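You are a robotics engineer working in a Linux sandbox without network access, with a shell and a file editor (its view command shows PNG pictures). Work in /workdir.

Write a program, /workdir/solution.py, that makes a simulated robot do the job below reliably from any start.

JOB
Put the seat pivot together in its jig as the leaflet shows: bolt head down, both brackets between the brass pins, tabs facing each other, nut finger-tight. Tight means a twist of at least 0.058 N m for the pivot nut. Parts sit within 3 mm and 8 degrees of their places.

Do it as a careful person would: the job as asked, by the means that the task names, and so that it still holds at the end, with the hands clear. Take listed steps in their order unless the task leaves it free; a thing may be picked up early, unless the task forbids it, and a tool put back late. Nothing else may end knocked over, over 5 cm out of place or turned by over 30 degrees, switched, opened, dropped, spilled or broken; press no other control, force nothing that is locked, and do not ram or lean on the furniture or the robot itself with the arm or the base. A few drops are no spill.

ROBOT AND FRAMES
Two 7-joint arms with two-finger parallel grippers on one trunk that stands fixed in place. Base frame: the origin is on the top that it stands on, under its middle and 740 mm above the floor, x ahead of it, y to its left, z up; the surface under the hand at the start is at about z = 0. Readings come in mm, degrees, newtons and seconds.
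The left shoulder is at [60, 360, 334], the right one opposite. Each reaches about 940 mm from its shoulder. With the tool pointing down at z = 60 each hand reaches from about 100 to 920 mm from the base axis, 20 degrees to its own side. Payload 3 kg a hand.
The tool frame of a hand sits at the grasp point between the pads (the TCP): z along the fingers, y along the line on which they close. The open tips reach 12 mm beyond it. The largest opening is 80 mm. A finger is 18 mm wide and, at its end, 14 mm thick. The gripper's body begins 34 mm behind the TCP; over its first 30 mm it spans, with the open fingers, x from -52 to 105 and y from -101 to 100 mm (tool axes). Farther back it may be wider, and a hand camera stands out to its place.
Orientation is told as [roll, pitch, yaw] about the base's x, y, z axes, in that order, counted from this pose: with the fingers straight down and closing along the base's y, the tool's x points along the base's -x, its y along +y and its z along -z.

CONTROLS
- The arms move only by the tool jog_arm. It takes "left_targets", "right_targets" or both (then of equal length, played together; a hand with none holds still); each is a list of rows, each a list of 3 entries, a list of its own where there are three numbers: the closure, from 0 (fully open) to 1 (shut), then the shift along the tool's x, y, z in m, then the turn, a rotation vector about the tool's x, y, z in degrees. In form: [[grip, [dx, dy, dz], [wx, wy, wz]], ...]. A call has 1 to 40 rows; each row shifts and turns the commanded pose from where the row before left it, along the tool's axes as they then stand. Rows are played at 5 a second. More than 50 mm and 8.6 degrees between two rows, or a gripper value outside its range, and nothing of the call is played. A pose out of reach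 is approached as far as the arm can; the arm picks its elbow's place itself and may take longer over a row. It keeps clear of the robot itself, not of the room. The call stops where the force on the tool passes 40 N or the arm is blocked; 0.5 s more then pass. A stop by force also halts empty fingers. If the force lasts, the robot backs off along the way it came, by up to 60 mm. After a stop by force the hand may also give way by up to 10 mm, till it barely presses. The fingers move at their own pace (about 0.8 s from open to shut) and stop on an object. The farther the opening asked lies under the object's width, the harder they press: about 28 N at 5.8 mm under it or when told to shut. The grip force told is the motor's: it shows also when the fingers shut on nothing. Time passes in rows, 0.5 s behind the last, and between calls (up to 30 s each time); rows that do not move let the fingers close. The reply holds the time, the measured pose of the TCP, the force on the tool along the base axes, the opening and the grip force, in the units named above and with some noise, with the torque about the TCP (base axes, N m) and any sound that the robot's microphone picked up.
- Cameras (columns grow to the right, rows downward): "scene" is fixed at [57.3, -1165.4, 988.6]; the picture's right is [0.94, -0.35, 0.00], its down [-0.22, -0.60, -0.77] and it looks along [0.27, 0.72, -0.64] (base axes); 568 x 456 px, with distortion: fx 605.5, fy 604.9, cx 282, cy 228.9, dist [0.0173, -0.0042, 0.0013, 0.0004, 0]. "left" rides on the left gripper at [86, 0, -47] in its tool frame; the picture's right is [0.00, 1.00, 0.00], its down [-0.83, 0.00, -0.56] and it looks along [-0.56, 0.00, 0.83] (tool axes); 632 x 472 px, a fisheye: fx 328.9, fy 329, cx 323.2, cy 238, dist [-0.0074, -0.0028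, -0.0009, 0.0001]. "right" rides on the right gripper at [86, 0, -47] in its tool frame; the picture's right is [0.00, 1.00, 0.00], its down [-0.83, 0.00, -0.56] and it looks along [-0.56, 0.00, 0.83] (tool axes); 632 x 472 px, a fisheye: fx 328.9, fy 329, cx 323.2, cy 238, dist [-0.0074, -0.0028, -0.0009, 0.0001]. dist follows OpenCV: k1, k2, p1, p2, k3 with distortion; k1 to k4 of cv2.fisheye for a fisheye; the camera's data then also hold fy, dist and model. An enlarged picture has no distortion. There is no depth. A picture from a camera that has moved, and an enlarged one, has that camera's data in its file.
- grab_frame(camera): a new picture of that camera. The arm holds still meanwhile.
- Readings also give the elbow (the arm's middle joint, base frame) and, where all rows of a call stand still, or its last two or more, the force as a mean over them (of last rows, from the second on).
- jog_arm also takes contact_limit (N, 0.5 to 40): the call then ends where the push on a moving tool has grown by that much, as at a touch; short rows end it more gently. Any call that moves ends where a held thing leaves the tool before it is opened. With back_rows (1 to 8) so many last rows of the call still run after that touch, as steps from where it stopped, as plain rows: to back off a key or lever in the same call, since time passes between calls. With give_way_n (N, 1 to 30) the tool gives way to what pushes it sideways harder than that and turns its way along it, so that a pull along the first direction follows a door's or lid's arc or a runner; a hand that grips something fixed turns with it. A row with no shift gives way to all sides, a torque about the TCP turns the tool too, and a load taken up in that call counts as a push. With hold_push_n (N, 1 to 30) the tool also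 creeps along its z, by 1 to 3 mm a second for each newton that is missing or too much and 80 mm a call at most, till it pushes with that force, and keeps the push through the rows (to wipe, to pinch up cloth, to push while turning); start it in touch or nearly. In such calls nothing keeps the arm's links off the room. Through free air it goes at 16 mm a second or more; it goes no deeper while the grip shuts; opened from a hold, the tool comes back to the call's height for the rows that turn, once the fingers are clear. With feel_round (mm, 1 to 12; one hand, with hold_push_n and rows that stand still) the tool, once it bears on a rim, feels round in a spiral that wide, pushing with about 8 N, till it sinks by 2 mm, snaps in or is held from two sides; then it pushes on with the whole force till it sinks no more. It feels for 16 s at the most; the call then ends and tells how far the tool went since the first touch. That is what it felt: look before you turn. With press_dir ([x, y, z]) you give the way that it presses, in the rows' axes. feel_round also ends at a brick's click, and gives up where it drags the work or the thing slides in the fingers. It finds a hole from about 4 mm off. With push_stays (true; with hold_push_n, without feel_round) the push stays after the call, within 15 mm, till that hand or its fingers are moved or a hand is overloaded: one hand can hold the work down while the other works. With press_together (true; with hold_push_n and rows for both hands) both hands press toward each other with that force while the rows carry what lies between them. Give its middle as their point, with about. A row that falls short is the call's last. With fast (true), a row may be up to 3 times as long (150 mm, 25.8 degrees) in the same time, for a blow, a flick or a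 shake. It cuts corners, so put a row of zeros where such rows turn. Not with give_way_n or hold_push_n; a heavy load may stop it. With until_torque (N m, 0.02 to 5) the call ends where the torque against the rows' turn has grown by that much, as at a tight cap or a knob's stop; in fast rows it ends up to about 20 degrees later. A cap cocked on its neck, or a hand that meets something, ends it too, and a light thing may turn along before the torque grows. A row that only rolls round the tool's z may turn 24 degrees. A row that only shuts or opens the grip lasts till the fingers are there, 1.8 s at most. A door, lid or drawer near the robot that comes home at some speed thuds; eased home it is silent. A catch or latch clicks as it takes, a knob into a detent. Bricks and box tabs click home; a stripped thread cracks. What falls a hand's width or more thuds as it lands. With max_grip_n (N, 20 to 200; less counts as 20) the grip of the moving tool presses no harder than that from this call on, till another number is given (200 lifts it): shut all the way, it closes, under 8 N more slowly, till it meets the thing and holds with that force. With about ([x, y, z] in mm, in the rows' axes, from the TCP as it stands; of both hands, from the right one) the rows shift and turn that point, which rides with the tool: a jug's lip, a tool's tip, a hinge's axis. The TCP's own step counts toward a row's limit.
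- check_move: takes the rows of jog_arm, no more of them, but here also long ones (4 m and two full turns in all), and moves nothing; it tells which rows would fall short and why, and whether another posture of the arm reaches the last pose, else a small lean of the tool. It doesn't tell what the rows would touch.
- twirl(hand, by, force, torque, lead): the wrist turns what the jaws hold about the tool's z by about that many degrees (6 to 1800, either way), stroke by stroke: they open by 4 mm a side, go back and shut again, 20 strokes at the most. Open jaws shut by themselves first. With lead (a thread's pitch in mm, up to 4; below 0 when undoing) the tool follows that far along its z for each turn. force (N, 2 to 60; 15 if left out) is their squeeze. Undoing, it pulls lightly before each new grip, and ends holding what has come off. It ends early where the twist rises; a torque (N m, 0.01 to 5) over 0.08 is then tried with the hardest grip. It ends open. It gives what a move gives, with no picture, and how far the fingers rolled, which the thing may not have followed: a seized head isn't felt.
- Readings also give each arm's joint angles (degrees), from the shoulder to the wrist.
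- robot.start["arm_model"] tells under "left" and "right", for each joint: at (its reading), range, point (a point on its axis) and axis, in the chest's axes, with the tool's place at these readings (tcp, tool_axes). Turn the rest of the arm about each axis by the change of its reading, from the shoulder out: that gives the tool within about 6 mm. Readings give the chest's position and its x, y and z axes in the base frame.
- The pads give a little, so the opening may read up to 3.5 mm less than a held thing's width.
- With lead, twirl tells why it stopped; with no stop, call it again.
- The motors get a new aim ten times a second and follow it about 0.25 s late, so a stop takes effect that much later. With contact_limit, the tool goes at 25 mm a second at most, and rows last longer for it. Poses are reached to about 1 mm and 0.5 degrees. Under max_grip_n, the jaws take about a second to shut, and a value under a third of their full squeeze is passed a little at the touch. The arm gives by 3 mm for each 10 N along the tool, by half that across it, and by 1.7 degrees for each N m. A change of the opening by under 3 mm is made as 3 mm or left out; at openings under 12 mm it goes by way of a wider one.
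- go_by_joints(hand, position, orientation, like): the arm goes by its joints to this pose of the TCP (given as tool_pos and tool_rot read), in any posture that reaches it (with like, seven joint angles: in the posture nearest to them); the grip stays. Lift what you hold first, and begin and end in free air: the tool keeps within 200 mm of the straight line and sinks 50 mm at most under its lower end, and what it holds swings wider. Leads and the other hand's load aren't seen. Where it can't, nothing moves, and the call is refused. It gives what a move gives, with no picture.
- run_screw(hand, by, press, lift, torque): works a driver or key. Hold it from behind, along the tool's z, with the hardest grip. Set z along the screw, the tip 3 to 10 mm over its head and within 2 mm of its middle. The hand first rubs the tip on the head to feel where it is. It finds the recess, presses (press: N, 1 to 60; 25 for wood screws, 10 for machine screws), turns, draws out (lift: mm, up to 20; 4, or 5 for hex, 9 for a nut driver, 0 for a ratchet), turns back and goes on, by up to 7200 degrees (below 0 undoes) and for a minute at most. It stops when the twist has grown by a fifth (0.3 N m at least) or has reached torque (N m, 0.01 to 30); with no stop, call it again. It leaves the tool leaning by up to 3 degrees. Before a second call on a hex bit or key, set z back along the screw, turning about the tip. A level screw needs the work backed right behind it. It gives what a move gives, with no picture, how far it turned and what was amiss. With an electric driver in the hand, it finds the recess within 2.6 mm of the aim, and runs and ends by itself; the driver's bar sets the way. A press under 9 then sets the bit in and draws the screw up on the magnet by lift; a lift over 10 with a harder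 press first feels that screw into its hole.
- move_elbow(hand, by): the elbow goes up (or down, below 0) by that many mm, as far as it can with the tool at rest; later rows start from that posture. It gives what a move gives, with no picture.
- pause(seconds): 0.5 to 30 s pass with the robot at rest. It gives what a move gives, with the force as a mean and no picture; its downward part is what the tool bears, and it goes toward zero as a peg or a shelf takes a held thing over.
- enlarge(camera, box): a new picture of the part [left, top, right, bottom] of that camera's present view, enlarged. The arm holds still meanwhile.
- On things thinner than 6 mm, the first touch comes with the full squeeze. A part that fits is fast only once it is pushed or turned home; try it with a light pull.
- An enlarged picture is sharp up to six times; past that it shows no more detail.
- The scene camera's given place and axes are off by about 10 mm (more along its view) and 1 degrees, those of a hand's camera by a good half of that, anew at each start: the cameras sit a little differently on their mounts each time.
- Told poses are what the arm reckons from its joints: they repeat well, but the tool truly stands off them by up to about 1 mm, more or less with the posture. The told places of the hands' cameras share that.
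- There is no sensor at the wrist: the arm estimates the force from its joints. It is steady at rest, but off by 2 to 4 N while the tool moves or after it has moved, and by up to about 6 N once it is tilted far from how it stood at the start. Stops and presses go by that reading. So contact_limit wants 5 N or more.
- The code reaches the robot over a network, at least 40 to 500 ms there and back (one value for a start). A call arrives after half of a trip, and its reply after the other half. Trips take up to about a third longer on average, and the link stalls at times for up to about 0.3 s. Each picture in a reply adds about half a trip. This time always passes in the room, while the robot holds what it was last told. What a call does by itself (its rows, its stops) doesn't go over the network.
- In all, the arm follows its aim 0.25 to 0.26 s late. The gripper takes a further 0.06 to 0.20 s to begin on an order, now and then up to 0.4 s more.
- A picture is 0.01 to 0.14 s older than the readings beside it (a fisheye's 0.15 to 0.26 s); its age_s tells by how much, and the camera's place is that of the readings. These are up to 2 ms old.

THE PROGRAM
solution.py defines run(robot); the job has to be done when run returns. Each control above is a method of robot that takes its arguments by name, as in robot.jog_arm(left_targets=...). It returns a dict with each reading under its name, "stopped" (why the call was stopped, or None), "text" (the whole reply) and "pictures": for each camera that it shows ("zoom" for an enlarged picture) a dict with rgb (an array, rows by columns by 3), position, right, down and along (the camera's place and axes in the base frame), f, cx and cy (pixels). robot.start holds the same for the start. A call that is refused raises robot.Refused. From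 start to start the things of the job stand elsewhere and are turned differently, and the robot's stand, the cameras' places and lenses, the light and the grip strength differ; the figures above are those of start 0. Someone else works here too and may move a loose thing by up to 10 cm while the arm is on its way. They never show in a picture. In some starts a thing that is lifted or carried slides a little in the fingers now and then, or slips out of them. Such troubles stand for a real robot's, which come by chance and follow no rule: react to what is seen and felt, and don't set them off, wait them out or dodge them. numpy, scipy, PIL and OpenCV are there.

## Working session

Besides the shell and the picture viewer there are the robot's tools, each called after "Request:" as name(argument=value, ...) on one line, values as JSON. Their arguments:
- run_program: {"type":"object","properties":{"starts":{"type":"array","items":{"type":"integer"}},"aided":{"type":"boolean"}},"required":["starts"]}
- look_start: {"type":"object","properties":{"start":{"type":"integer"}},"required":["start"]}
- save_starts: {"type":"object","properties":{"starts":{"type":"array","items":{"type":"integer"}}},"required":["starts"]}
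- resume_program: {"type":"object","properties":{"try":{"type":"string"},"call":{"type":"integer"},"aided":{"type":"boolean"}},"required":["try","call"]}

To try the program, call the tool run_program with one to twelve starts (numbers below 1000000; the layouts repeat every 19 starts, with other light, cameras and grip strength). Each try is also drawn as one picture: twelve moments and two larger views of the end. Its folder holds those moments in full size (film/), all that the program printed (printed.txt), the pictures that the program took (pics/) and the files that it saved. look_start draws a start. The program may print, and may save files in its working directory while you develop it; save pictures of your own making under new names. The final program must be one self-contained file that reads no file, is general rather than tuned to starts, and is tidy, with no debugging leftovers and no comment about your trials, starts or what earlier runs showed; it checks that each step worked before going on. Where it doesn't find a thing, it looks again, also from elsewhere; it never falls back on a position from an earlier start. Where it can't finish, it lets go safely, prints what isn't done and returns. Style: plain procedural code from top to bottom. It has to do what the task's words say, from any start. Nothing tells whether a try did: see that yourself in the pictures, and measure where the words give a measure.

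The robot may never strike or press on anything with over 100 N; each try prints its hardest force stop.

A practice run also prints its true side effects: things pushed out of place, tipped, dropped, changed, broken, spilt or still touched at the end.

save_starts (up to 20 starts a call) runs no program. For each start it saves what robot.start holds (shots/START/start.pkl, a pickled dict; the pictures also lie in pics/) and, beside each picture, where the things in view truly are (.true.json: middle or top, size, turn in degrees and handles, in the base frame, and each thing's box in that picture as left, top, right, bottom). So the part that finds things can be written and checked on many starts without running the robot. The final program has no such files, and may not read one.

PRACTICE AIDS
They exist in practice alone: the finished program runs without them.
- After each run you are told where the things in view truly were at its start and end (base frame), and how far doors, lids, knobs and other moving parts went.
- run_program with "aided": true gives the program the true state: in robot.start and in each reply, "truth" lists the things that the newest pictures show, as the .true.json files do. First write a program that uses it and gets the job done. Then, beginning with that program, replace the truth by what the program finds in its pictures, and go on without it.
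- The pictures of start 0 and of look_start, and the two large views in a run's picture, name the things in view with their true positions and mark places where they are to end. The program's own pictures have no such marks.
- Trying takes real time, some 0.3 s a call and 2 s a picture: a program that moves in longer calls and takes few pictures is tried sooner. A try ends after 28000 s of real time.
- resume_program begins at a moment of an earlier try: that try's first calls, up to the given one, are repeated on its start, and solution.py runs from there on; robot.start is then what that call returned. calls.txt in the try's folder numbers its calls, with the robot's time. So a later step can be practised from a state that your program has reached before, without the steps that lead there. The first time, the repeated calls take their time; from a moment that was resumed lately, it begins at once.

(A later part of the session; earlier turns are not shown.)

View /workdir/v/a.png

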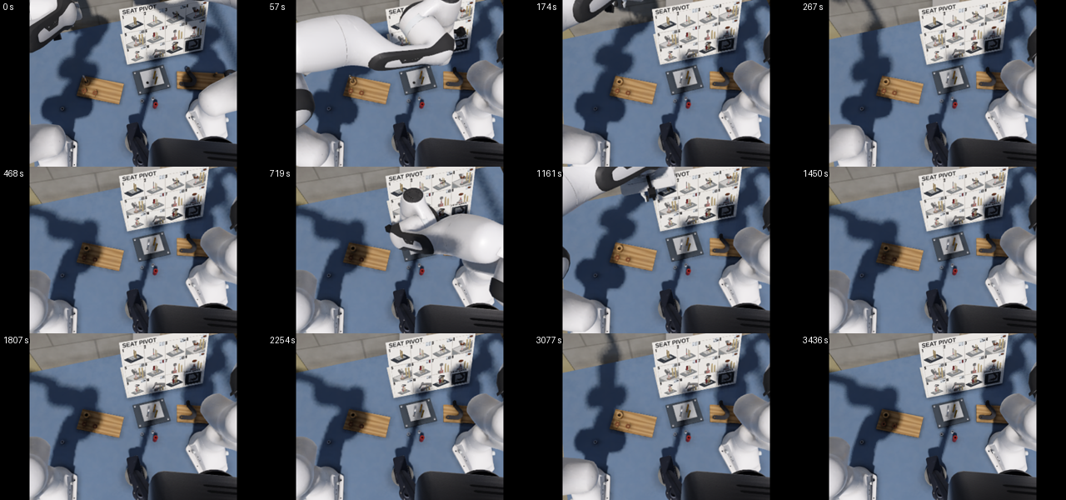

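```bash
cd /workdir && wc -l src/* dev/*.py && ls runs | tail -8
```

```text
    31 src/00_head.py
   114 src/10_geom.py
   190 src/15_shapes.py
   233 src/20_arm.py
   114 src/25_move.py
   102 src/30_cam.py
   231 src/35_vision.py
   107 src/40_survey.py
   290 src/45_find.py
   243 src/50_grasp.py
   482 src/60_job.py
    49 dev/base.py
     6 dev/build.py
    17 dev/collect0.py
    41 dev/collect1.py
    30 dev/collect2.py
    60 dev/dbg.py
    47 dev/env.py
    61 dev/fit0.py
    36 dev/fit1.py
     7 dev/lg.py
    19 dev/m_br.py
    31 dev/m_br2.py
    17 dev/m_jig.py
    10 dev/m_leaf.py
    27 dev/m_misc.py
    25 dev/m_rings.py
     5 dev/pics.py
    13 dev/sheet.py
    17 dev/sum.py
     9 dev/t.py
    10 dev/t_big.py
    16 dev/t_br.py
    17 dev/t_ik.py
    31 dev/t_plan.py
    17 dev/t_red.py
    13 dev/t_spots.py
    11 dev/t_stock.py
    19 dev/tri.py
  2798 total
017_start3
018_start3
019_start3
020_start3
021_start0
021_start1
021_start2
021_start4
```

```bash
cd /workdir && cat src/00_head* src/10_geom* src/20_arm* src/25_move*
```

```text
"""Assemble the seat pivot in its jig.

Order, from the leaflet: bolt (head in the hexagon pocket), lower bracket (tab
up), washer, spacer, tube, spacer, washer, upper bracket (tab down), nut.

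Lengths are in mm and angles in degrees. A pose is a 4 x 4 matrix, in the base
frame unless its name says otherwise.
"""
from functools import cache
from types import SimpleNamespace

import cv2
import numpy as np
from scipy.optimize import least_squares
from scipy.spatial.transform import Rotation

HANDS = ("left", "right")
OTHER = {"left": "right", "right": "left"}

# What the program knows: the robot, its last readings and the things it has seen.
state = SimpleNamespace()


class Setback(Exception):
    """A step did not work. It may be tried again."""


class Refusal(Setback):
    """The robot refused a call, and nothing moved."""


# ---------------------------------------------------------------- geometry

def unit(v):
    return v / (np.linalg.norm(v, axis=-1, keepdims=True) + 1e-12)


def wrap(angle, period=360.0):
    return (angle + period / 2) % period - period / 2


def shift(x=0.0, y=0.0, z=0.0):
    pose = np.eye(4)
    pose[:3, 3] = x, y, z
    return pose


def turn(x=0.0, y=0.0, z=0.0):
    """The pose that turns by this rotation vector."""
    pose = np.eye(4)
    pose[:3, :3] = Rotation.from_rotvec([x, y, z], degrees=True).as_matrix()
    return pose


def inverse(pose):
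    return np.linalg.inv(pose)


def carry(pose, points):
    """Points of the pose's own frame, in the frame that the pose is given in."""
    return np.asarray(points, float) @ pose[:3, :3].T + pose[:3, 3]


def twist_of(pose):
    return Rotation.from_matrix(pose[:3, :3]).as_rotvec(degrees=True)


def yaw_of(pose):
    return np.degrees(np.arctan2(pose[1, 0], pose[0, 0]))


def tilt_of(pose):
    return np.degrees(np.arccos(np.clip(pose[2, 2], -1, 1)))


def between(start, end, part):
    """The pose that lies this part of the way from start to end."""
    pose = start @ turn(*part * twist_of(inverse(start) @ end))
    pose[:3, 3] = start[:3, 3] + part * (end[:3, 3] - start[:3, 3])
    return pose


def steps(start, end, length, angle):
    """Poses along the straight way to end, at most this length and angle apart."""
    way = inverse(start) @ end
    count = int(np.ceil(max(np.linalg.norm(way[:3, 3]) / length,
                            np.linalg.norm(twist_of(way)) / angle, 1)))
    return [between(start, end, (i + 1) / count) for i in range(count)]


def pointing_down(point, yaw, lean=0.0):
    """A tool pose at point. With lean above 0 the camera's side is the lower one."""
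    return shift(*point) @ turn(z=yaw) @ turn(y=180 - lean)


def block(low, high, radius=0.0, pose=np.eye(4)):
    """A solid: a box in the frame of pose, with its upright edges rounded."""
    low, high = np.array(low, float), np.array(high, float)
    return pose @ shift(*(low + high) / 2), (high - low) / 2, radius


def post(x, y, radius, bottom, top):
    return block((x - radius, y - radius, bottom), (x + radius, y + radius, top), radius)


def placed(pose, solids):
    return [(pose @ frame, half, radius) for frame, half, radius in solids]


def distance_to(solids, points):
    """Distance from each point to the nearest solid, below 0 inside of one."""
    best = np.full(points.shape[:-1], 1e3)
    for frame, half, radius in solids:
        out = np.abs((points - frame[:3, 3]) @ frame[:3, :3]) - half
        x, y, z = out[..., 0] + radius, out[..., 1] + radius, out[..., 2]
        flat = np.hypot(np.maximum(x, 0), np.maximum(y, 0))
        flat += np.minimum(np.maximum(x, y), 0) - radius
        gap = np.hypot(np.maximum(flat, 0), np.maximum(z, 0))
        best = np.minimum(best, gap + np.minimum(np.maximum(flat, z), 0))
    return best


def near_to(solids, points, reach):
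    """The solids that may come within reach of the box round these points."""
    low, high = points.reshape(-1, 3).min(0) - reach, points.reshape(-1, 3).max(0) + reach
    return [solid for solid in solids
            if (np.abs(solid[0][:3, 3] - (low + high) / 2)
                < np.abs(solid[0][:3, :3]) @ solid[1] + (high - low) / 2).all()]


def skin(solids, spacing):
    """Points on the surfaces of the solids."""
    points = [np.zeros((0, 3))]
    for frame, half, radius in solids:
        axes = [np.linspace(-h, h, int(np.ceil(2 * h / spacing)) + 1) for h in half]
        grid = np.stack(np.meshgrid(*axes), -1).reshape(-1, 3)
        grid = grid[(np.abs(grid) > half - 1e-6).any(1)]
        core = np.clip(grid[:, :2], radius - half[:2], half[:2] - radius)
        out = grid[:, :2] - core
        length = np.linalg.norm(out, axis=1, keepdims=True)
        grid[:, :2] = core + out * np.minimum(1, radius / np.maximum(length, 1e-9))
        points.append(carry(frame, grid))
    return np.vstack(points)


# ---------------------------------------------------------------- the arms

SIDE = {"left": -1.0, "right": 1.0}
UPPER_ARM = np.array([82.5, 0.0, 316.0])
FOREARM = np.array([-82.5, 0.0, 384.0])
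WRIST_TO_TCP = np.array([-88.0, 0.0, 207.0])
CAMERA_PLACE = np.array([86.0, 0.0, -48.0])
PARKED = np.array([-65.0, -25.0, 0.0, 125.0, 0.0, 80.0, -20.0])
READY = np.array([10.0, -30.0, 0.0, 135.0, 0.0, 75.0, 0.0])

HAND_BODY = [block((-22, -102, -62), (22, 102, -35), 8),
             block((-32, -102, -145), (32, 102, -62), 20),
             block((-53, -19, -82), (-22, 19, -37)),
             block((66, -17, -72), (106, 17, -34)),
             block((25, -10, -104), (90, 10, -62))]
FIXTURES = [post(0, 0, 55, 0, 110), block((-115, -40, 0), (70, 40, 125), 20),
            post(-80, 0, 40, 0, 1300), block((790, -900, 0), (900, 600, 1300))]


def fingers(opening):
    solids = []
    for side in (turn(), turn(z=180)):
        solids.append(block((-9, opening / 2, -10), (9, opening / 2 + 14, 12), pose=side))
        solids.append(block((-11, opening / 2 + 5, -36), (11, opening / 2 + 26, -10), pose=side))
    return solids


def spin(axis, angles):
    """Rotation matrices about the y (1) or the z (2) axis."""
    c, s = np.cos(np.radians(angles)), np.sin(np.radians(angles))
    i, j = (axis + 1) % 3, (axis + 2) % 3
    result = np.zeros((len(c), 3, 3))
    result[:, axis, axis] = 1
    result[:, i, i], result[:, i, j], result[:, j, i], result[:, j, j] = c, -s, s, c
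    return result


def shoulder_of(hand):
    return np.array([60.0, -360.0 * SIDE[hand], 334.0])


def chain(hand, joints):
    """For rows of joint angles: each link's axes, a point on each joint, and the TCP."""
    axes = [spin(2, SIDE[hand] * joints[:, 0])]
    for i in range(1, 7):
        axes.append(axes[-1] @ (spin(1, joints[:, i]) if i % 2
                                else spin(2, SIDE[hand] * joints[:, i])))
    shoulder = np.tile(shoulder_of(hand), (len(joints), 1))
    elbow = shoulder + axes[2] @ UPPER_ARM
    wrist = elbow + axes[3] @ FOREARM
    tcp = wrist + axes[5] @ WRIST_TO_TCP
    return axes, [shoulder, shoulder, shoulder, elbow, wrist, wrist, tcp]


def pose_at(hand, joints):
    axes, points = chain(hand, joints[None])
    pose = shift(*points[6][0])
    pose[:3, :3] = axes[6][0]
    return pose


def limit_room(hand, joints):
    low, high = np.array(state.robot.start["arm_model"][hand]["range"]).T
    return np.minimum(joints - low, high - joints).min(-1)


def postures(hand, pose):
    """The joint angles that reach pose, sampled over the last joint's range."""
    low, high = np.array(state.robot.start["arm_model"][hand]["range"]).T
    last = np.tile(np.arange(low[6], high[6], 2.0), 4)
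    wrist_way = np.tile(np.repeat([1, -1], len(last) // 4), 2)
    shoulder_way = np.repeat([1, -1], len(last) // 2)
    sixth = pose[:3, :3] @ spin(2, -SIDE[hand] * last)
    reach = pose[:3, 3] - sixth @ WRIST_TO_TCP - shoulder_of(hand)
    a, b = np.linalg.norm(UPPER_ARM), np.linalg.norm(FOREARM)
    bend = ((reach ** 2).sum(1) - a * a - b * b) / (2 * a * b)
    fourth = np.degrees(np.arccos(np.clip(bend, -1, 1)) + np.arccos(UPPER_ARM @ FOREARM / a / b))
    in_fourth = spin(1, -fourth) @ UPPER_ARM + FOREARM
    in_sixth = np.einsum("nij,ni->nj", sixth, reach)
    slope = in_fourth[:, 2] / np.hypot(in_sixth[:, 0], in_sixth[:, 2])
    pitch = np.degrees(np.arctan2(-in_sixth[:, 0], in_sixth[:, 2])
                       + wrist_way * np.arccos(np.clip(slope, -1, 1)))
    in_fifth = np.einsum("nij,nj->ni", spin(1, pitch), in_sixth)
    roll = np.degrees(np.arctan2(0, in_fourth[:, 0]) - np.arctan2(in_fifth[:, 1], in_fifth[:, 0]))
    third = sixth @ spin(1, -pitch) @ spin(2, -roll) @ spin(1, -fourth)
    swing = np.degrees(np.arctan2(shoulder_way * third[:, 1, 2], shoulder_way * third[:, 0, 2]))
    lift = shoulder_way * np.degrees(np.arccos(np.clip(third[:, 2, 2], -1, 1)))
    swivel = np.degrees(np.arctan2(shoulder_way * third[:, 2, 1], -shoulder_way * third[:, 2, 0]))
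    joints = np.c_[SIDE[hand] * swing, lift, SIDE[hand] * swivel, fourth,
                   SIDE[hand] * roll, pitch, last]
    joints = low + (joints - low) % 360
    return joints[(np.abs(bend) < 1) & (np.abs(slope) < 1) & (joints < high).all(1)]


def track(hand, joints, pose):
    """Move each posture to a pose nearby with the least joint motion; also tell the miss."""
    for _ in range(3):
        axes, points = chain(hand, joints)
        left = Rotation.from_matrix(pose[:3, :3] @ axes[6].transpose(0, 2, 1)).as_rotvec()
        error = np.c_[pose[:3, 3] - points[6], 300 * left]
        columns = []
        for i in range(7):
            axis = axes[i][:, :, 1] if i % 2 else SIDE[hand] * axes[i][:, :, 2]
            columns.append(np.c_[np.cross(axis, points[6] - points[i]), 300 * axis])
        jacobian = np.stack(columns, -1)
        square = jacobian @ jacobian.transpose(0, 2, 1) + 100 * np.eye(6)
        push = np.linalg.solve(square, error[..., None])
        joints = joints + np.degrees((jacobian * push).sum(1))
    return joints, np.linalg.norm(error, axis=1)


def link_balls(hand, joints):
    """Middles and radii of balls that cover the arm, from its foot to the hand."""
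    axes, points = chain(hand, joints)
    layout = [(0, 0, (0, 0, -280), 75), (0, 0, (0, 0, -200), 65), (0, 0, (0, 0, -110), 62),
              (0, 0, (0, -55, 0), 65), (0, 0, (0, 55, 0), 65),
              (1, 0, (0, 0, 110), 62), (1, 0, (0, 0, 210), 62),
              (3, 3, (0, -50, 0), 62), (3, 3, (0, 50, 0), 62), (3, 3, (-82, 0, 80), 62),
              (4, 4, (0, 0, -210), 62), (4, 4, (0, 60, -110), 55),
              (4, 4, (0, 60, 0), 58), (4, 4, (0, 0, 0), 56),
              (5, 4, (-88, 0, -25), 52), (5, 4, (-88, 0, 45), 50)]
    middles = [points[joint] + axes[link] @ np.array(place, float)
               for link, joint, place, _ in layout]
    return np.stack(middles, 1), np.array([ball[3] for ball in layout])


def obstacles(leave_out=()):
    """The solids of the room and of the things that lie about."""
    solids = list(FIXTURES)
    for thing in state.things:
        if not any(thing is other for other in leave_out):
            solids += placed(thing.pose, SOLIDS[thing.kind])
    return solids


def hand_points(hand, spacing):
    """Points on the hand and on what it holds, in the tool's frame."""
    solids = HAND_BODY + fingers(state.reading[hand + "_finger_gap"])
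    if state.held[hand] is not None:
        solids = solids + placed(state.held[hand].pose, SOLIDS[state.held[hand].kind])
    return skin(solids, spacing)


def arm_room(hand, joints, with_hand=False):
    """For rows of joint angles: the least gap to the room, to the arm itself and its twin.

    Without the hand it is a plan's check, in which the twin counts as parked.
    """
    middles, radii = link_balls(hand, joints)
    axes, points = chain(hand, joints)
    outline = hand_points(hand, 25 if with_hand else 45)
    tool = np.einsum("nij,kj->nki", axes[6], outline) + points[6][:, None]
    moving = np.concatenate([middles[:, 5:], tool], 1)
    sizes = np.r_[radii[5:], np.zeros(len(outline))]
    count = len(sizes) if with_hand else len(radii) - 5
    solids = near_to(obstacles(), moving[:, :count], 120)
    gaps = np.minimum(distance_to(solids, moving[:, :count]), moving[:, :count, 2])
    room = (gaps - sizes[:count]).min(1)
    twin = joints_of(OTHER[hand]) if with_hand else PARKED
    balls = list(zip(link_balls(OTHER[hand], twin[None])[0][0], radii))
    balls.append((carry(pose_at(OTHER[hand], twin), (0, 0, -60)), 115))
    for middle, radius in balls:
        room = np.minimum(room, (np.linalg.norm(moving - middle, axis=2) - sizes).min(1) - radius)
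    for i in range(7):
        gaps = np.linalg.norm(moving[:, 7:] - middles[:, i, None], axis=2) - sizes[7:]
        room = np.minimum(room, gaps.min(1) - radii[i])
    return room


def hand_room(points, poses, solids, reach=30):
    """The least gap between points of the tool's frame, taken through poses, and the solids."""
    swept = np.stack([carry(pose, points) for pose in poses])
    return distance_to(near_to(solids, swept, reach), swept).min()


def best_posture(hand, poses):
    """The posture at the first pose from which the arm best passes through all the others.

    Returns its cost and joint angles; the cost is infinite where there is none.
    """
    first = postures(hand, poses[0])
    first = first[limit_room(hand, first) > 3]
    first = first[::1 + len(first) // 80]
    if not len(first):
        return np.inf, None
    joints, limits, room = first, limit_room(hand, first), arm_room(hand, first)
    cost = np.abs(first - joints_of(hand)).max(1) / 200 + ((first[:, [2, 4]] / 100) ** 2).sum(1)
    for start, end in zip(poses, poses[1:]):
        for pose in steps(start, end, 20, 8):
            before = joints
            joints, miss = track(hand, joints, pose)
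            limits = np.minimum(limits, limit_room(hand, joints))
            cost += np.where(miss > 1.5, np.inf, (np.abs(joints - before).max(1) / 20) ** 4)
        room = np.minimum(room, arm_room(hand, joints))
    cost += 2 * np.clip(1 - limits / 20, 0, 2) ** 2 + 2 * np.clip(1 - room / 50, 0, 2) ** 2
    cost[(limits < 2) | (room < 8)] = np.inf
    return cost.min(), first[cost.argmin()]


def way_is_clear(hand, start, end):
    count = int(np.abs(end - start).max() / 3) + 2
    room = arm_room(hand, np.linspace(start, end, count), with_hand=True)
    return room.min() >= min(30, room[0] - 3, room[-1] - 3)


def joint_way(hand, goal, attempt):
    """Postures that lead from the present one to goal by clear, straight joint moves.

    Each attempt gives another way.
    """
    start = joints_of(hand)
    if attempt == 0 and way_is_clear(hand, start, goal):
        return [goal]
    ends = []
    for joints in (start, goal):
        raised, pose = joints[None], pose_at(hand, joints)
        for above in steps(pose, shift(z=max(20, 330 - pose[2, 3])) @ pose, 20, 8):
            higher, miss = track(hand, raised, above)
            if miss[0] > 1.5 or limit_room(hand, higher)[0] < 2:
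                break
            raised = higher
        ends.append(raised[0] if way_is_clear(hand, joints, raised[0]) else joints)
    middle = (ends[0] + ends[1]) / 2
    ready = np.r_[middle[0], READY[1:6], middle[6]]
    trials = [middle, (middle + ready) / 2, ready, READY][attempt:]
    trials += list(middle + np.random.default_rng(attempt).normal(0, 30, (60, 7)))
    for via in trials:
        if (limit_room(hand, via) > 3 and arm_room(hand, via[None], with_hand=True)[0] > 30
                and way_is_clear(hand, ends[0], via) and way_is_clear(hand, via, ends[1])):
            return [ends[0], via, ends[1], goal]
    raise Setback("no clear way for the %s arm" % hand)


# ---------------------------------------------------------------- moving

def command(name, **arguments):
    """Call one of the robot's controls and keep its readings."""
    try:
        reply = getattr(state.robot, name)(**arguments)
    except state.robot.Refused as refusal:
        raise Refusal("%s was refused: %s" % (name, refusal))
    if "left_tool_pos" in reply:
        state.reading = reply
    return reply


def joints_of(hand):
    return np.array(state.reading[hand + "_joint angles"], float)


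def tool_pose(hand):
    roll, pitch, yaw = state.reading[hand + "_tool_rot"]
    return (shift(*state.reading[hand + "_tool_pos"])
            @ turn(z=yaw) @ turn(y=pitch) @ turn(x=roll) @ turn(y=180))


def rows_through(hand, poses, length=45.0):
    rows, start = [], tool_pose(hand)
    for end in poses:
        for pose in steps(start, end, length, 8.0):
            way = inverse(start) @ pose
            rows.append([state.grip[hand], (way[:3, 3] / 1000).tolist(), twist_of(way).tolist()])
            start = pose
    return rows


def play(hand, rows, **options):
    """Play rows of any number. Returns why they were stopped, or None."""
    for i in range(0, len(rows), 40):
        stopped = command("jog_arm", **{hand + "_targets": rows[i:i + 40]}, **options)["stopped"]
        if stopped:
            return stopped
    return None


def still(hand, count=1):
    return [[state.grip[hand], [0.0] * 3, [0.0] * 3]] * count


def glide(hand, *poses, length=45.0, **options):
    """Move the tool in straight lines through free air."""
    stopped = play(hand, rows_through(hand, poses, length) + still(hand), **options)
    if stopped or np.linalg.norm(tool_pose(hand)[:3, 3] - poses[-1][:3, 3]) > 8:
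        raise Setback("the %s hand did not get there: %s" % (hand, stopped))


def follow(hand, way, stretch):
    """Go by the joints through the postures, in stretches short enough to keep to that way.

    Returns False where the robot refuses a stretch.
    """
    start = joints_of(hand)
    for end in way:
        swing = np.abs(end - start)
        count = int(np.ceil(max(swing[:6].max(), 0.6 * swing[6]) / stretch - 0.01))
        for joints in np.linspace(start, end, count + 1)[1:]:
            pose = pose_at(hand, joints)
            angles = Rotation.from_matrix((pose @ turn(y=180))[:3, :3]).as_euler("xyz", True)
            try:
                reply = command("go_by_joints", hand=hand, position=pose[:3, 3].tolist(),
                                orientation=angles.tolist(), like=joints.tolist())
            except Refusal as refusal:
                note("refused", refusal, joints_of(hand), joints, pose[:3, 3])
                return False
            if reply["stopped"] or np.linalg.norm(tool_pose(hand)[:3, 3] - pose[:3, 3]) > 8:
                raise Setback("the %s arm was stopped: %s" % (hand, reply["stopped"]))
        start = end
    return True


def go_to_posture(hand, goal):
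    for attempt, stretch in enumerate((70, 70, 35, 90, 50)):
        if follow(hand, joint_way(hand, goal, attempt), stretch):
            return
    raise Setback("the %s arm finds no way" % hand)


def park(hand):
    if np.abs(joints_of(hand) - PARKED)[:6].max() > 15:
        go_to_posture(hand, PARKED)


def travel(hand, *poses):
    """Go to the first pose, in a posture that also passes through the others."""
    park(OTHER[hand])
    cost, goal = best_posture(hand, poses)
    if not np.isfinite(cost):
        raise Setback("out of the %s arm's reach" % hand)
    go_to_posture(hand, goal)


def set_opening(hand, opening):
    state.grip[hand] = float(np.clip(1 - opening / 80, 0, 1))
    play(hand, still(hand, 2))


def begin(robot):
    state.robot, state.reading = robot, robot.start
    state.grip = dict.fromkeys(HANDS, 0.0)
    state.held = dict.fromkeys(HANDS)
    state.mount = {hand: np.eye(4) for hand in HANDS}
    state.camera_in_tool = {
        hand: inverse(tool_pose(hand)) @ as_view(robot.start["pictures"][hand], hand).told
        for hand in HANDS}
    state.things, state.leads, state.lost_at = [], [], None
```

```bash
cd /workdir && cat src/30_cam* src/45_find* 
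```

```text
# ---------------------------------------------------------------- pictures

def as_view(picture, hand):
    """A picture with what is needed to measure in it."""
    u, _, v = np.linalg.svd(np.array([picture["right"], picture["down"], picture["along"]]).T)
    told = shift(*picture["position"])
    told[:3, :3] = u @ v
    return SimpleNamespace(
        rgb=picture["rgb"], told=told, hand=hand, tool=tool_pose(hand), maps={},
        opening=state.reading[hand + "_finger_gap"], dist=picture.get("dist"),
        focal=np.array([picture["f"], picture.get("fy", picture["f"])]),
        middle=np.array([picture["cx"], picture["cy"]]))


def camera_of(view):
    return view.told @ state.mount[view.hand]


def project(view, points):
    """Pixels of points that are given in the camera's frame."""
    flat, depth = points[..., :2], points[..., 2:]
    if view.dist is None:
        return flat / np.maximum(depth, 1e-3) * view.focal + view.middle
    angle = np.arctan2(np.linalg.norm(flat, axis=-1, keepdims=True), depth)
    bent = angle * np.polyval(np.r_[view.dist[::-1], 1], angle ** 2)
    return unit(flat) * bent * view.focal + view.middle


def pixels_of(view, points):
    return project(view, carry(inverse(camera_of(view)), points))


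def in_frame(view, pixels, margin=4):
    size = np.array(view.rgb.shape[1::-1])
    return ((pixels > margin) & (pixels < size - 1 - margin)).all(-1)


def present_view(hand):
    """The hand camera's lens and place as it now stands, without a new picture."""
    view = as_view(state.robot.start["pictures"][hand], hand)
    view.told = tool_pose(hand) @ state.camera_in_tool[hand]
    return view


def enlarge(hand, box):
    return as_view(command("enlarge", camera=hand, box=box)["pictures"]["zoom"], hand)


def close_up(hand, point, radius):
    """An enlarged picture of the ball of this radius round point."""
    view = present_view(hand)
    middle = pixels_of(view, point)
    half = radius / np.linalg.norm(point - camera_of(view)[:3, 3]) * view.focal[0]
    low = np.maximum(middle - max(half, 30), 0)
    high = np.minimum(middle + max(half, 30), view.rgb.shape[1::-1])
    if (high - low < 20).any():
        raise Setback("the place to look at is out of the camera's view")
    view = enlarge(hand, [*low.tolist(), *high.tolist()])
    view.target = point
    return view


def viewing_pose(point, yaw, distance, slant, lean=0.0):
    """The tool pose whose camera sees point from this distance, slant degrees off plumb."""
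    eye = shift(*point) @ turn(z=yaw) @ turn(y=-slant) @ shift(z=distance)
    return pointing_down(eye[:3, 3], yaw, lean) @ shift(*-CAMERA_PLACE)


def in_sight(eye, point, solids):
    line = point + np.linspace(25, np.linalg.norm(eye - point), 60)[:, None] * unit(eye - point)
    return distance_to(solids, line).min() > 10


def go_to_look(hands, point, distance, slant, yaws, leave_out=()):
    """Bring a hand camera to see point, from the first of the yaws that suits. Returns both."""
    options = []
    for hand in hands:
        points = hand_points(hand, 12)
        for rank, yaw in enumerate(yaws):
            for extra, lean in ((0, 0), (0, -25), (50, 0), (50, -25), (130, -25)):
                pose = viewing_pose(point, yaw, distance + extra, slant, lean)
                if (hand_room(points, [pose], obstacles()) > 25
                        and in_sight(carry(pose, CAMERA_PLACE), point, obstacles(leave_out))):
                    cost, goal = best_posture(hand, [pose])
                    cost += 0.3 * rank + extra / 40 - lean / 50 + 2 * hands.index(hand)
                    options.append((cost, hand, yaw, goal))
                    if cost < 2 + 0.3 * rank:
                        break
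            if options and min(option[0] for option in options) < 1.5 + 0.3 * rank:
                break
    for cost, hand, yaw, goal in sorted(options, key=lambda option: option[0])[:4]:
        if np.isfinite(cost):
            try:
                park(OTHER[hand])
                go_to_posture(hand, goal)
                play(hand, still(hand))
                return hand, yaw
            except Setback as setback:
                print("Trying another view:", setback)
    raise Setback("no place to look from")


# ---------------------------------------------------------------- finding the parts

ORDER = ["bolt", "lower bracket", "washer", "spacer", "tube", "spacer", "washer",
         "upper bracket", "nut"]
SMALL = ("washer", "spacer", "tube", "nut")
BRACKETS = ("lower bracket", "upper bracket")
BRACKET_MIDDLE = np.array([42.0, 24.0, 0.0])
ARM_FEET = [block((-90, y - 100, 0), (135, y + 100, 330), 50) for y in (-360, 360)]
FIXED = ("leaflet", "jig", "board", "rest")
YAWS = (0, 40, -40, 80, -80, 120, -120, 180)


def fitted_solids():
    return [solid for thing in state.things if thing.fitted
            for solid in placed(thing.pose, SOLIDS[thing.kind])]


def level_at(x, y):
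    """The height of what a small thing would rest on here."""
    levels = np.array([16.0, 10.0, 8.0])
    probes = np.c_[np.tile((x, y), (3, 1)), levels - 1]
    return levels[distance_to(solids_of("jig", "board", "rest"), probes) < 0].max(initial=0.0)


def resting_poses(kind, level):
    """The ways in which a small part may rest on this level: upright ones, then lying ones."""
    upright = [shift(z=level + HEIGHT[kind] / 2)]
    if kind == "nut":
        upright = [upright[0] @ turn(z=yaw) @ turn(x=flip)
                   for flip in (0, 180) for yaw in range(0, 60, 12)]
    lying = [shift(z=level + RADIUS[kind]) @ turn(z=yaw) @ turn(y=90) for yaw in range(0, 180, 10)]
    return [upright, lying] if kind in ("spacer", "tube") else [upright]


def redness(view, kind, pose):
    """How much redder than grey the picture is on the thing's surface."""
    pixels = pixels_of(view, carry(pose, 0.8 * skin(SOLIDS[kind], 4)))
    pixels = pixels[in_frame(view, pixels)].astype(int)
    if not len(pixels):
        return 0.0
    return np.percentile(tone_of(view, 1.0)[pixels[:, 1], pixels[:, 0]] @ (1, -0.5, -0.5), 65)


def sightings_at(view, point, reach, kinds=SMALL):
    """Which small parts fit the picture about point: a list of (merit, kind, pose)."""
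    eye = camera_of(view)[:3, 3]
    cell = max(0.5, 1.4 * np.linalg.norm(eye - point) / view.focal[0])
    blockers = near_to(solids_of(*FIXED), np.array([eye, point]), 30)
    levels = {level_at(*point[:2] + step) for step in arc((0, 0), 4, 0, 270, 4)}
    on_rib = np.linalg.norm(carry(inverse(the("board").pose), point)[:2] - RIBS, axis=1).min() < 20
    found = []
    for kind in kinds:
        for level in levels:
            for poses in resting_poses(kind, level):
                height = poses[0][2, 3] + (HEIGHT[kind] / 2 if len(poses) == 1 else 0)
                place = eye + (point - eye) * (height - eye[2]) / (point[2] - eye[2])
                score, pose = search([view], kind, [shift(*place[:2]) @ pose for pose in poses],
                                     reach + HEIGHT[kind] / 2, cell, plane=shift(*place))[0]
                support, pose = refine([view], kind, pose, (2, 2, 0.5, 0, 0, 6), 1.5 * cell,
                                       blockers, shift(*pose[:3, 3]), rounds=7)
                red = redness(view, kind, pose)
                wanted = {"tube": red - 0.5, "washer": red - 0.35}.get(kind, 0.25 - red)
                odd = (pose[2, 2] < -0.5) + (on_rib != (kind == "washer"))
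                merit = float(support + score + np.clip(2 * wanted, -0.5, 0) - 0.2 * odd)
                if distance_to(blockers, carry(pose, skin(SOLIDS[kind], 6))).min() > -4:
                    found.append((merit, kind, pose))
    return sorted(found, key=lambda sighting: -sighting[0])


def spots(view, middle, reach):
    """Places where a small part may lie, as (strength, point): edges run all ways there."""
    plane = shift(middle[0], middle[1], 12)
    plan, seen = plan_of(view, plane, reach, 1.0)
    pooled = [cv2.GaussianBlur(np.maximum(layer, 0) * seen, (0, 0), 6)
              for layer in edge_maps(plan, seen)]
    strength = np.sort(pooled, 0)[:7].mean(0)
    red = cv2.GaussianBlur(plan @ np.float32((1, -0.5, -0.5)) * seen, (0, 0), 6)
    strength += 0.05 * np.clip(red - 0.55, 0, 1)
    rows, columns = np.nonzero((strength == cv2.dilate(strength, np.ones((11, 11))))
                               & (strength > 0.06))
    points = carry(plane, np.c_[columns - reach, rows - reach, 0 * rows])
    eye = camera_of(view)[:3, 3]
    clear = ~hidden(screens(), eye, points, -2.5)
    return list(zip(strength[rows, columns][clear], points[clear]))


def screens():
    """Known things that look like small parts, or hide them."""
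    solids = FIXTURES + ARM_FEET
    solids += solids_of("leaflet", "bolt", *BRACKETS) + fitted_solids()
    solids += placed(the("jig").pose, SOLIDS["jig"][2:] + [post(0, 0, 8, 10, 17)])
    solids += placed(the("rest").pose, SOLIDS["rest"][1:])
    return solids + placed(the("board").pose, SOLIDS["board"][1:2])


def tilted(pose, leans):
    """A bracket's pose, and the same leaning by each (direction, angle) about its middle."""
    middle = shift(*BRACKET_MIDDLE)
    return [pose] + [pose @ middle @ turn(z=way) @ turn(x=angle) @ turn(z=-way) @ inverse(middle)
                     for way, angle in leans]


def bracket_at(views, kind, pose, reach, spread):
    """The best fit of a bracket within reach of pose and spread degrees of its yaw."""
    middle = carry(pose, BRACKET_MIDDLE)
    cell = max(1.0, 2.5 * np.linalg.norm(camera_of(views[0])[:3, 3] - middle) / views[0].focal[0])
    leans = [(way, angle) for way in range(0, 360, 45) for angle in (17, 32)]
    poses = [leaning for yaw in yaw_of(pose) + np.arange(-spread, spread + 1, 4) for leaning in
             tilted(shift(*middle) @ turn(z=yaw) @ shift(*-BRACKET_MIDDLE), leans)]
    blockers = solids_of("leaflet") + placed(the("rest").pose, SOLIDS["rest"][1::2])
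    fits = [refine(views, kind, guess, (5, 5, 12, 10, 10, 5), 2 * cell, blockers,
                   shift(*carry(guess, BRACKET_MIDDLE)), rounds=14)
            for _, guess in [(0, pose)] + search(views[:1], kind, poses, reach, cell, 4)]
    return max(fits, key=lambda fit: fit[0])


def bracket_sightings(views):
    """Fits of the brackets in pictures from above: a list of (merit, kind, pose)."""
    leans = [(way, angle) for angle, first in ((22, 0), (36, 22)) for way in range(first, 360, 45)]
    outlines = []
    for view in views:
        plane = shift(view.target[0], view.target[1], 22)
        poses = [leaning for yaw in range(0, 360, 6) for leaning in
                 tilted(plane @ turn(z=yaw) @ shift(*-BRACKET_MIDDLE), leans)]
        outlines += [(score, view, pose) for score, pose in search(
            [view], "strip", poses, 200, 3.0, 40, plane, screens=solids_of("leaflet") + ARM_FEET)]
    found, tried = [], []
    for score, view, pose in sorted(outlines, key=lambda outline: -outline[0]):
        middle = carry(pose, BRACKET_MIDDLE)
        if sum(np.linalg.norm(middle - other) < 40 for other in tried) < 2 and len(tried) < 12:
            tried.append(middle)
            for kind in BRACKETS:
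                support, fit = bracket_at([view], kind, pose, 12, 8)
                found.append((support + score, kind, fit))
    return found


def middle_of(kind, pose):
    return carry(pose, BRACKET_MIDDLE) if kind in BRACKETS else pose[:3, 3]


def loose(kind):
    return [thing for thing in state.things if thing.kind == kind and not thing.fitted]


def still_wanted(kind):
    return ORDER.count(kind) - sum(thing.kind == kind for thing in state.things)


def known_at(kind, pose, spacing):
    """The loose parts, brackets or else small ones, that are known to lie about here."""
    return [thing for thing in state.things if not thing.fitted and thing.kind not in FIXED
            and (thing.kind in BRACKETS) == (kind in BRACKETS) and np.linalg.norm(
                (middle_of(thing.kind, thing.pose) - middle_of(kind, pose))[:2]) < spacing]


def adopt(sightings, spacing):
    """Note the likeliest of the sightings as parts, as many of each kind as are missing."""
    for merit, kind, pose in sorted(sightings, key=lambda sighting: -sighting[0]):
        if merit > 0.7 and still_wanted(kind) > 0 and not known_at(kind, pose, spacing):
            add_thing(kind, pose)


def note_missing(views):
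    """Look in pictures from above for the parts whose places are not known."""
    if any(still_wanted(kind) for kind in BRACKETS):
        sightings = bracket_sightings(views)
        adopt(sightings, 40)
        state.leads += sightings
    kinds = [kind for kind in SMALL if still_wanted(kind)]
    small = [(camera_of(view)[:3, 3], sighting) for view in views if kinds
             for _, point in spots(view, view.target, 230)
             for sighting in sightings_at(view, point, 5, kinds)]
    adopt([sighting for _, sighting in small if sighting[1] == "tube"], 16)
    small = [(merit, kind, pose) for eye, (merit, kind, pose) in small if merit > 0.7 and (
        kind == "tube" or not hidden(solids_of("tube"), eye, pose[None, :3, 3], -2)[0])]
    adopt(small, 16)
    state.leads += small


def note_parts(views):
    """Replace what is known of the loose parts by what these pictures from above show."""
    state.things = [thing for thing in state.things if thing.fitted or thing.kind in FIXED]
    state.leads = []
    if still_wanted("bolt"):
        add_thing("bolt", the("board").pose @ shift(*CUP, 8 + BOLT_LENGTH))
    note_missing(views)


def look_around(point):
    """Look for a part that has left its place, round that place."""
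    point = point * (1, 1, 0)
    hand = go_to_look(hands_for(point), point, 400, 8, YAWS)[0]
    view = close_up(hand, point, 170)
    note_missing([view])
    note("around", view=view, items=[(thing.kind, thing.pose) for thing in state.things if thing.kind in ORDER])


def take_stock(offset):
    """Look the whole table over for the loose parts."""
    views = []
    for hand, y in STATIONS:
        try:
            go_to_station(hand, 330 + offset, y + offset)
        except Setback as setback:
            print("Leaving out a view of the table:", setback)
            continue
        views += [close_up(hand, np.array([x, y + offset, 0.0]), 170) for x in (210, 480)]
    note_parts(views)


def hands_for(point):
    """The hands, the better one for this place first: the nearer, unless it is cramped there."""
    reach = {hand: np.linalg.norm((point - shoulder_of(hand))[:2]) for hand in HANDS}
    return sorted(HANDS, key=lambda hand: max(reach[hand], 6 * (400 - reach[hand])))


def inspect(kind, pose):
    """Look closely at a place where a part may lie. Returns the part that is there, if any."""
    middle = middle_of(kind, pose)
    here = known_at(kind, pose, 14)
    hand, yaw = go_to_look(hands_for(middle), middle, 220 if kind in BRACKETS else 185, 22, YAWS, here)
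    if kind in BRACKETS:
        views = [close_up(hand, middle, 80)]
        first = bracket_at(views, kind, pose, 15, 12)[1]
        go_to_look([hand], middle, 220, 32, yaw + np.array([90, -90, 130, -130, 55, -55, 180]), here)
        views.append(close_up(hand, middle, 80))
        fits = [(*bracket_at(views, each, first, 5, 4), each) for each in BRACKETS]
        support, pose, kind = max(fits, key=lambda fit: fit[0])
        found = support > 0.5
        note(kind, [round(fit[0], 2) for fit in fits], pose[:3, 3], tilt_of(pose), view=views[1], items=[(kind, pose)])
    elif kind == "bolt":
        view = close_up(hand, middle - 8 * pose[:3, 2], 28)
        support, pose = bolt_at(view, pose, 8)
        note("bolt", support, pose[:3, 3], view=view, items=[(kind, pose)])
        found = support > 0.45
    else:
        view = close_up(hand, middle, 24 + HEIGHT[kind] / 2)
        sightings = sightings_at(view, middle, 10)
        merit, kind, pose = sightings[0] if sightings else (0, kind, pose)
        found = merit > 0.8
        note("small", [(round(m, 2), k) for m, k, _ in sightings[:4]], pose[:3, 3], view=view, items=[(kind, pose)])
    for thing in here:
        forget(thing)
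    state.leads = [lead for lead in state.leads
                   if np.linalg.norm((middle_of(*lead[1:]) - middle)[:2]) > 10]
    return add_thing(kind, pose) if found else None


def facing_plane(view, point):
    """The plane through point that lies square to the camera's line of sight."""
    sight = unit(camera_of(view)[:3, 3] - point)
    side = unit(np.cross(sight, camera_of(view)[:3, 1]))
    plane = shift(*point)
    plane[:3, :3] = np.c_[side, np.cross(sight, side), sight]
    return plane


def bolt_at(view, pose, reach, blockers=()):
    """The fit of the upright bolt's end near pose."""
    return match(view, "bolt", [pose], pose, reach, (2, 2, 0.4, 0, 0, 0), blockers)


def locate(kind):
    """The next loose part of this kind, seen from nearby."""
    for offset in (0, 45, -45, None):
        tried = []
        while len(tried) < 5:
            leads = sorted((lead for lead in state.leads if lead[1] == kind and lead[0] > 0.7),
                           key=lambda lead: -lead[0])
            poses = [thing.pose for thing in loose(kind)] + [lead[2] for lead in leads]
            poses = [pose for pose in poses if not any(pose is other for other in tried)]
            if not poses:
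                break
            tried.append(poses[0])
            try:
                thing = inspect(kind, poses[0])
                if thing is None and len(tried) == 1:
                    look_around(middle_of(kind, poses[0]))
            except Setback as setback:
                print("Could not look at a %s: %s" % (kind, setback))
                continue
            if thing is not None and thing.kind == kind:
                return thing
        if offset is not None:
            print("Looking for the %s again" % kind)
            take_stock(offset)
    raise Setback("the %s was not found" % kind)
```

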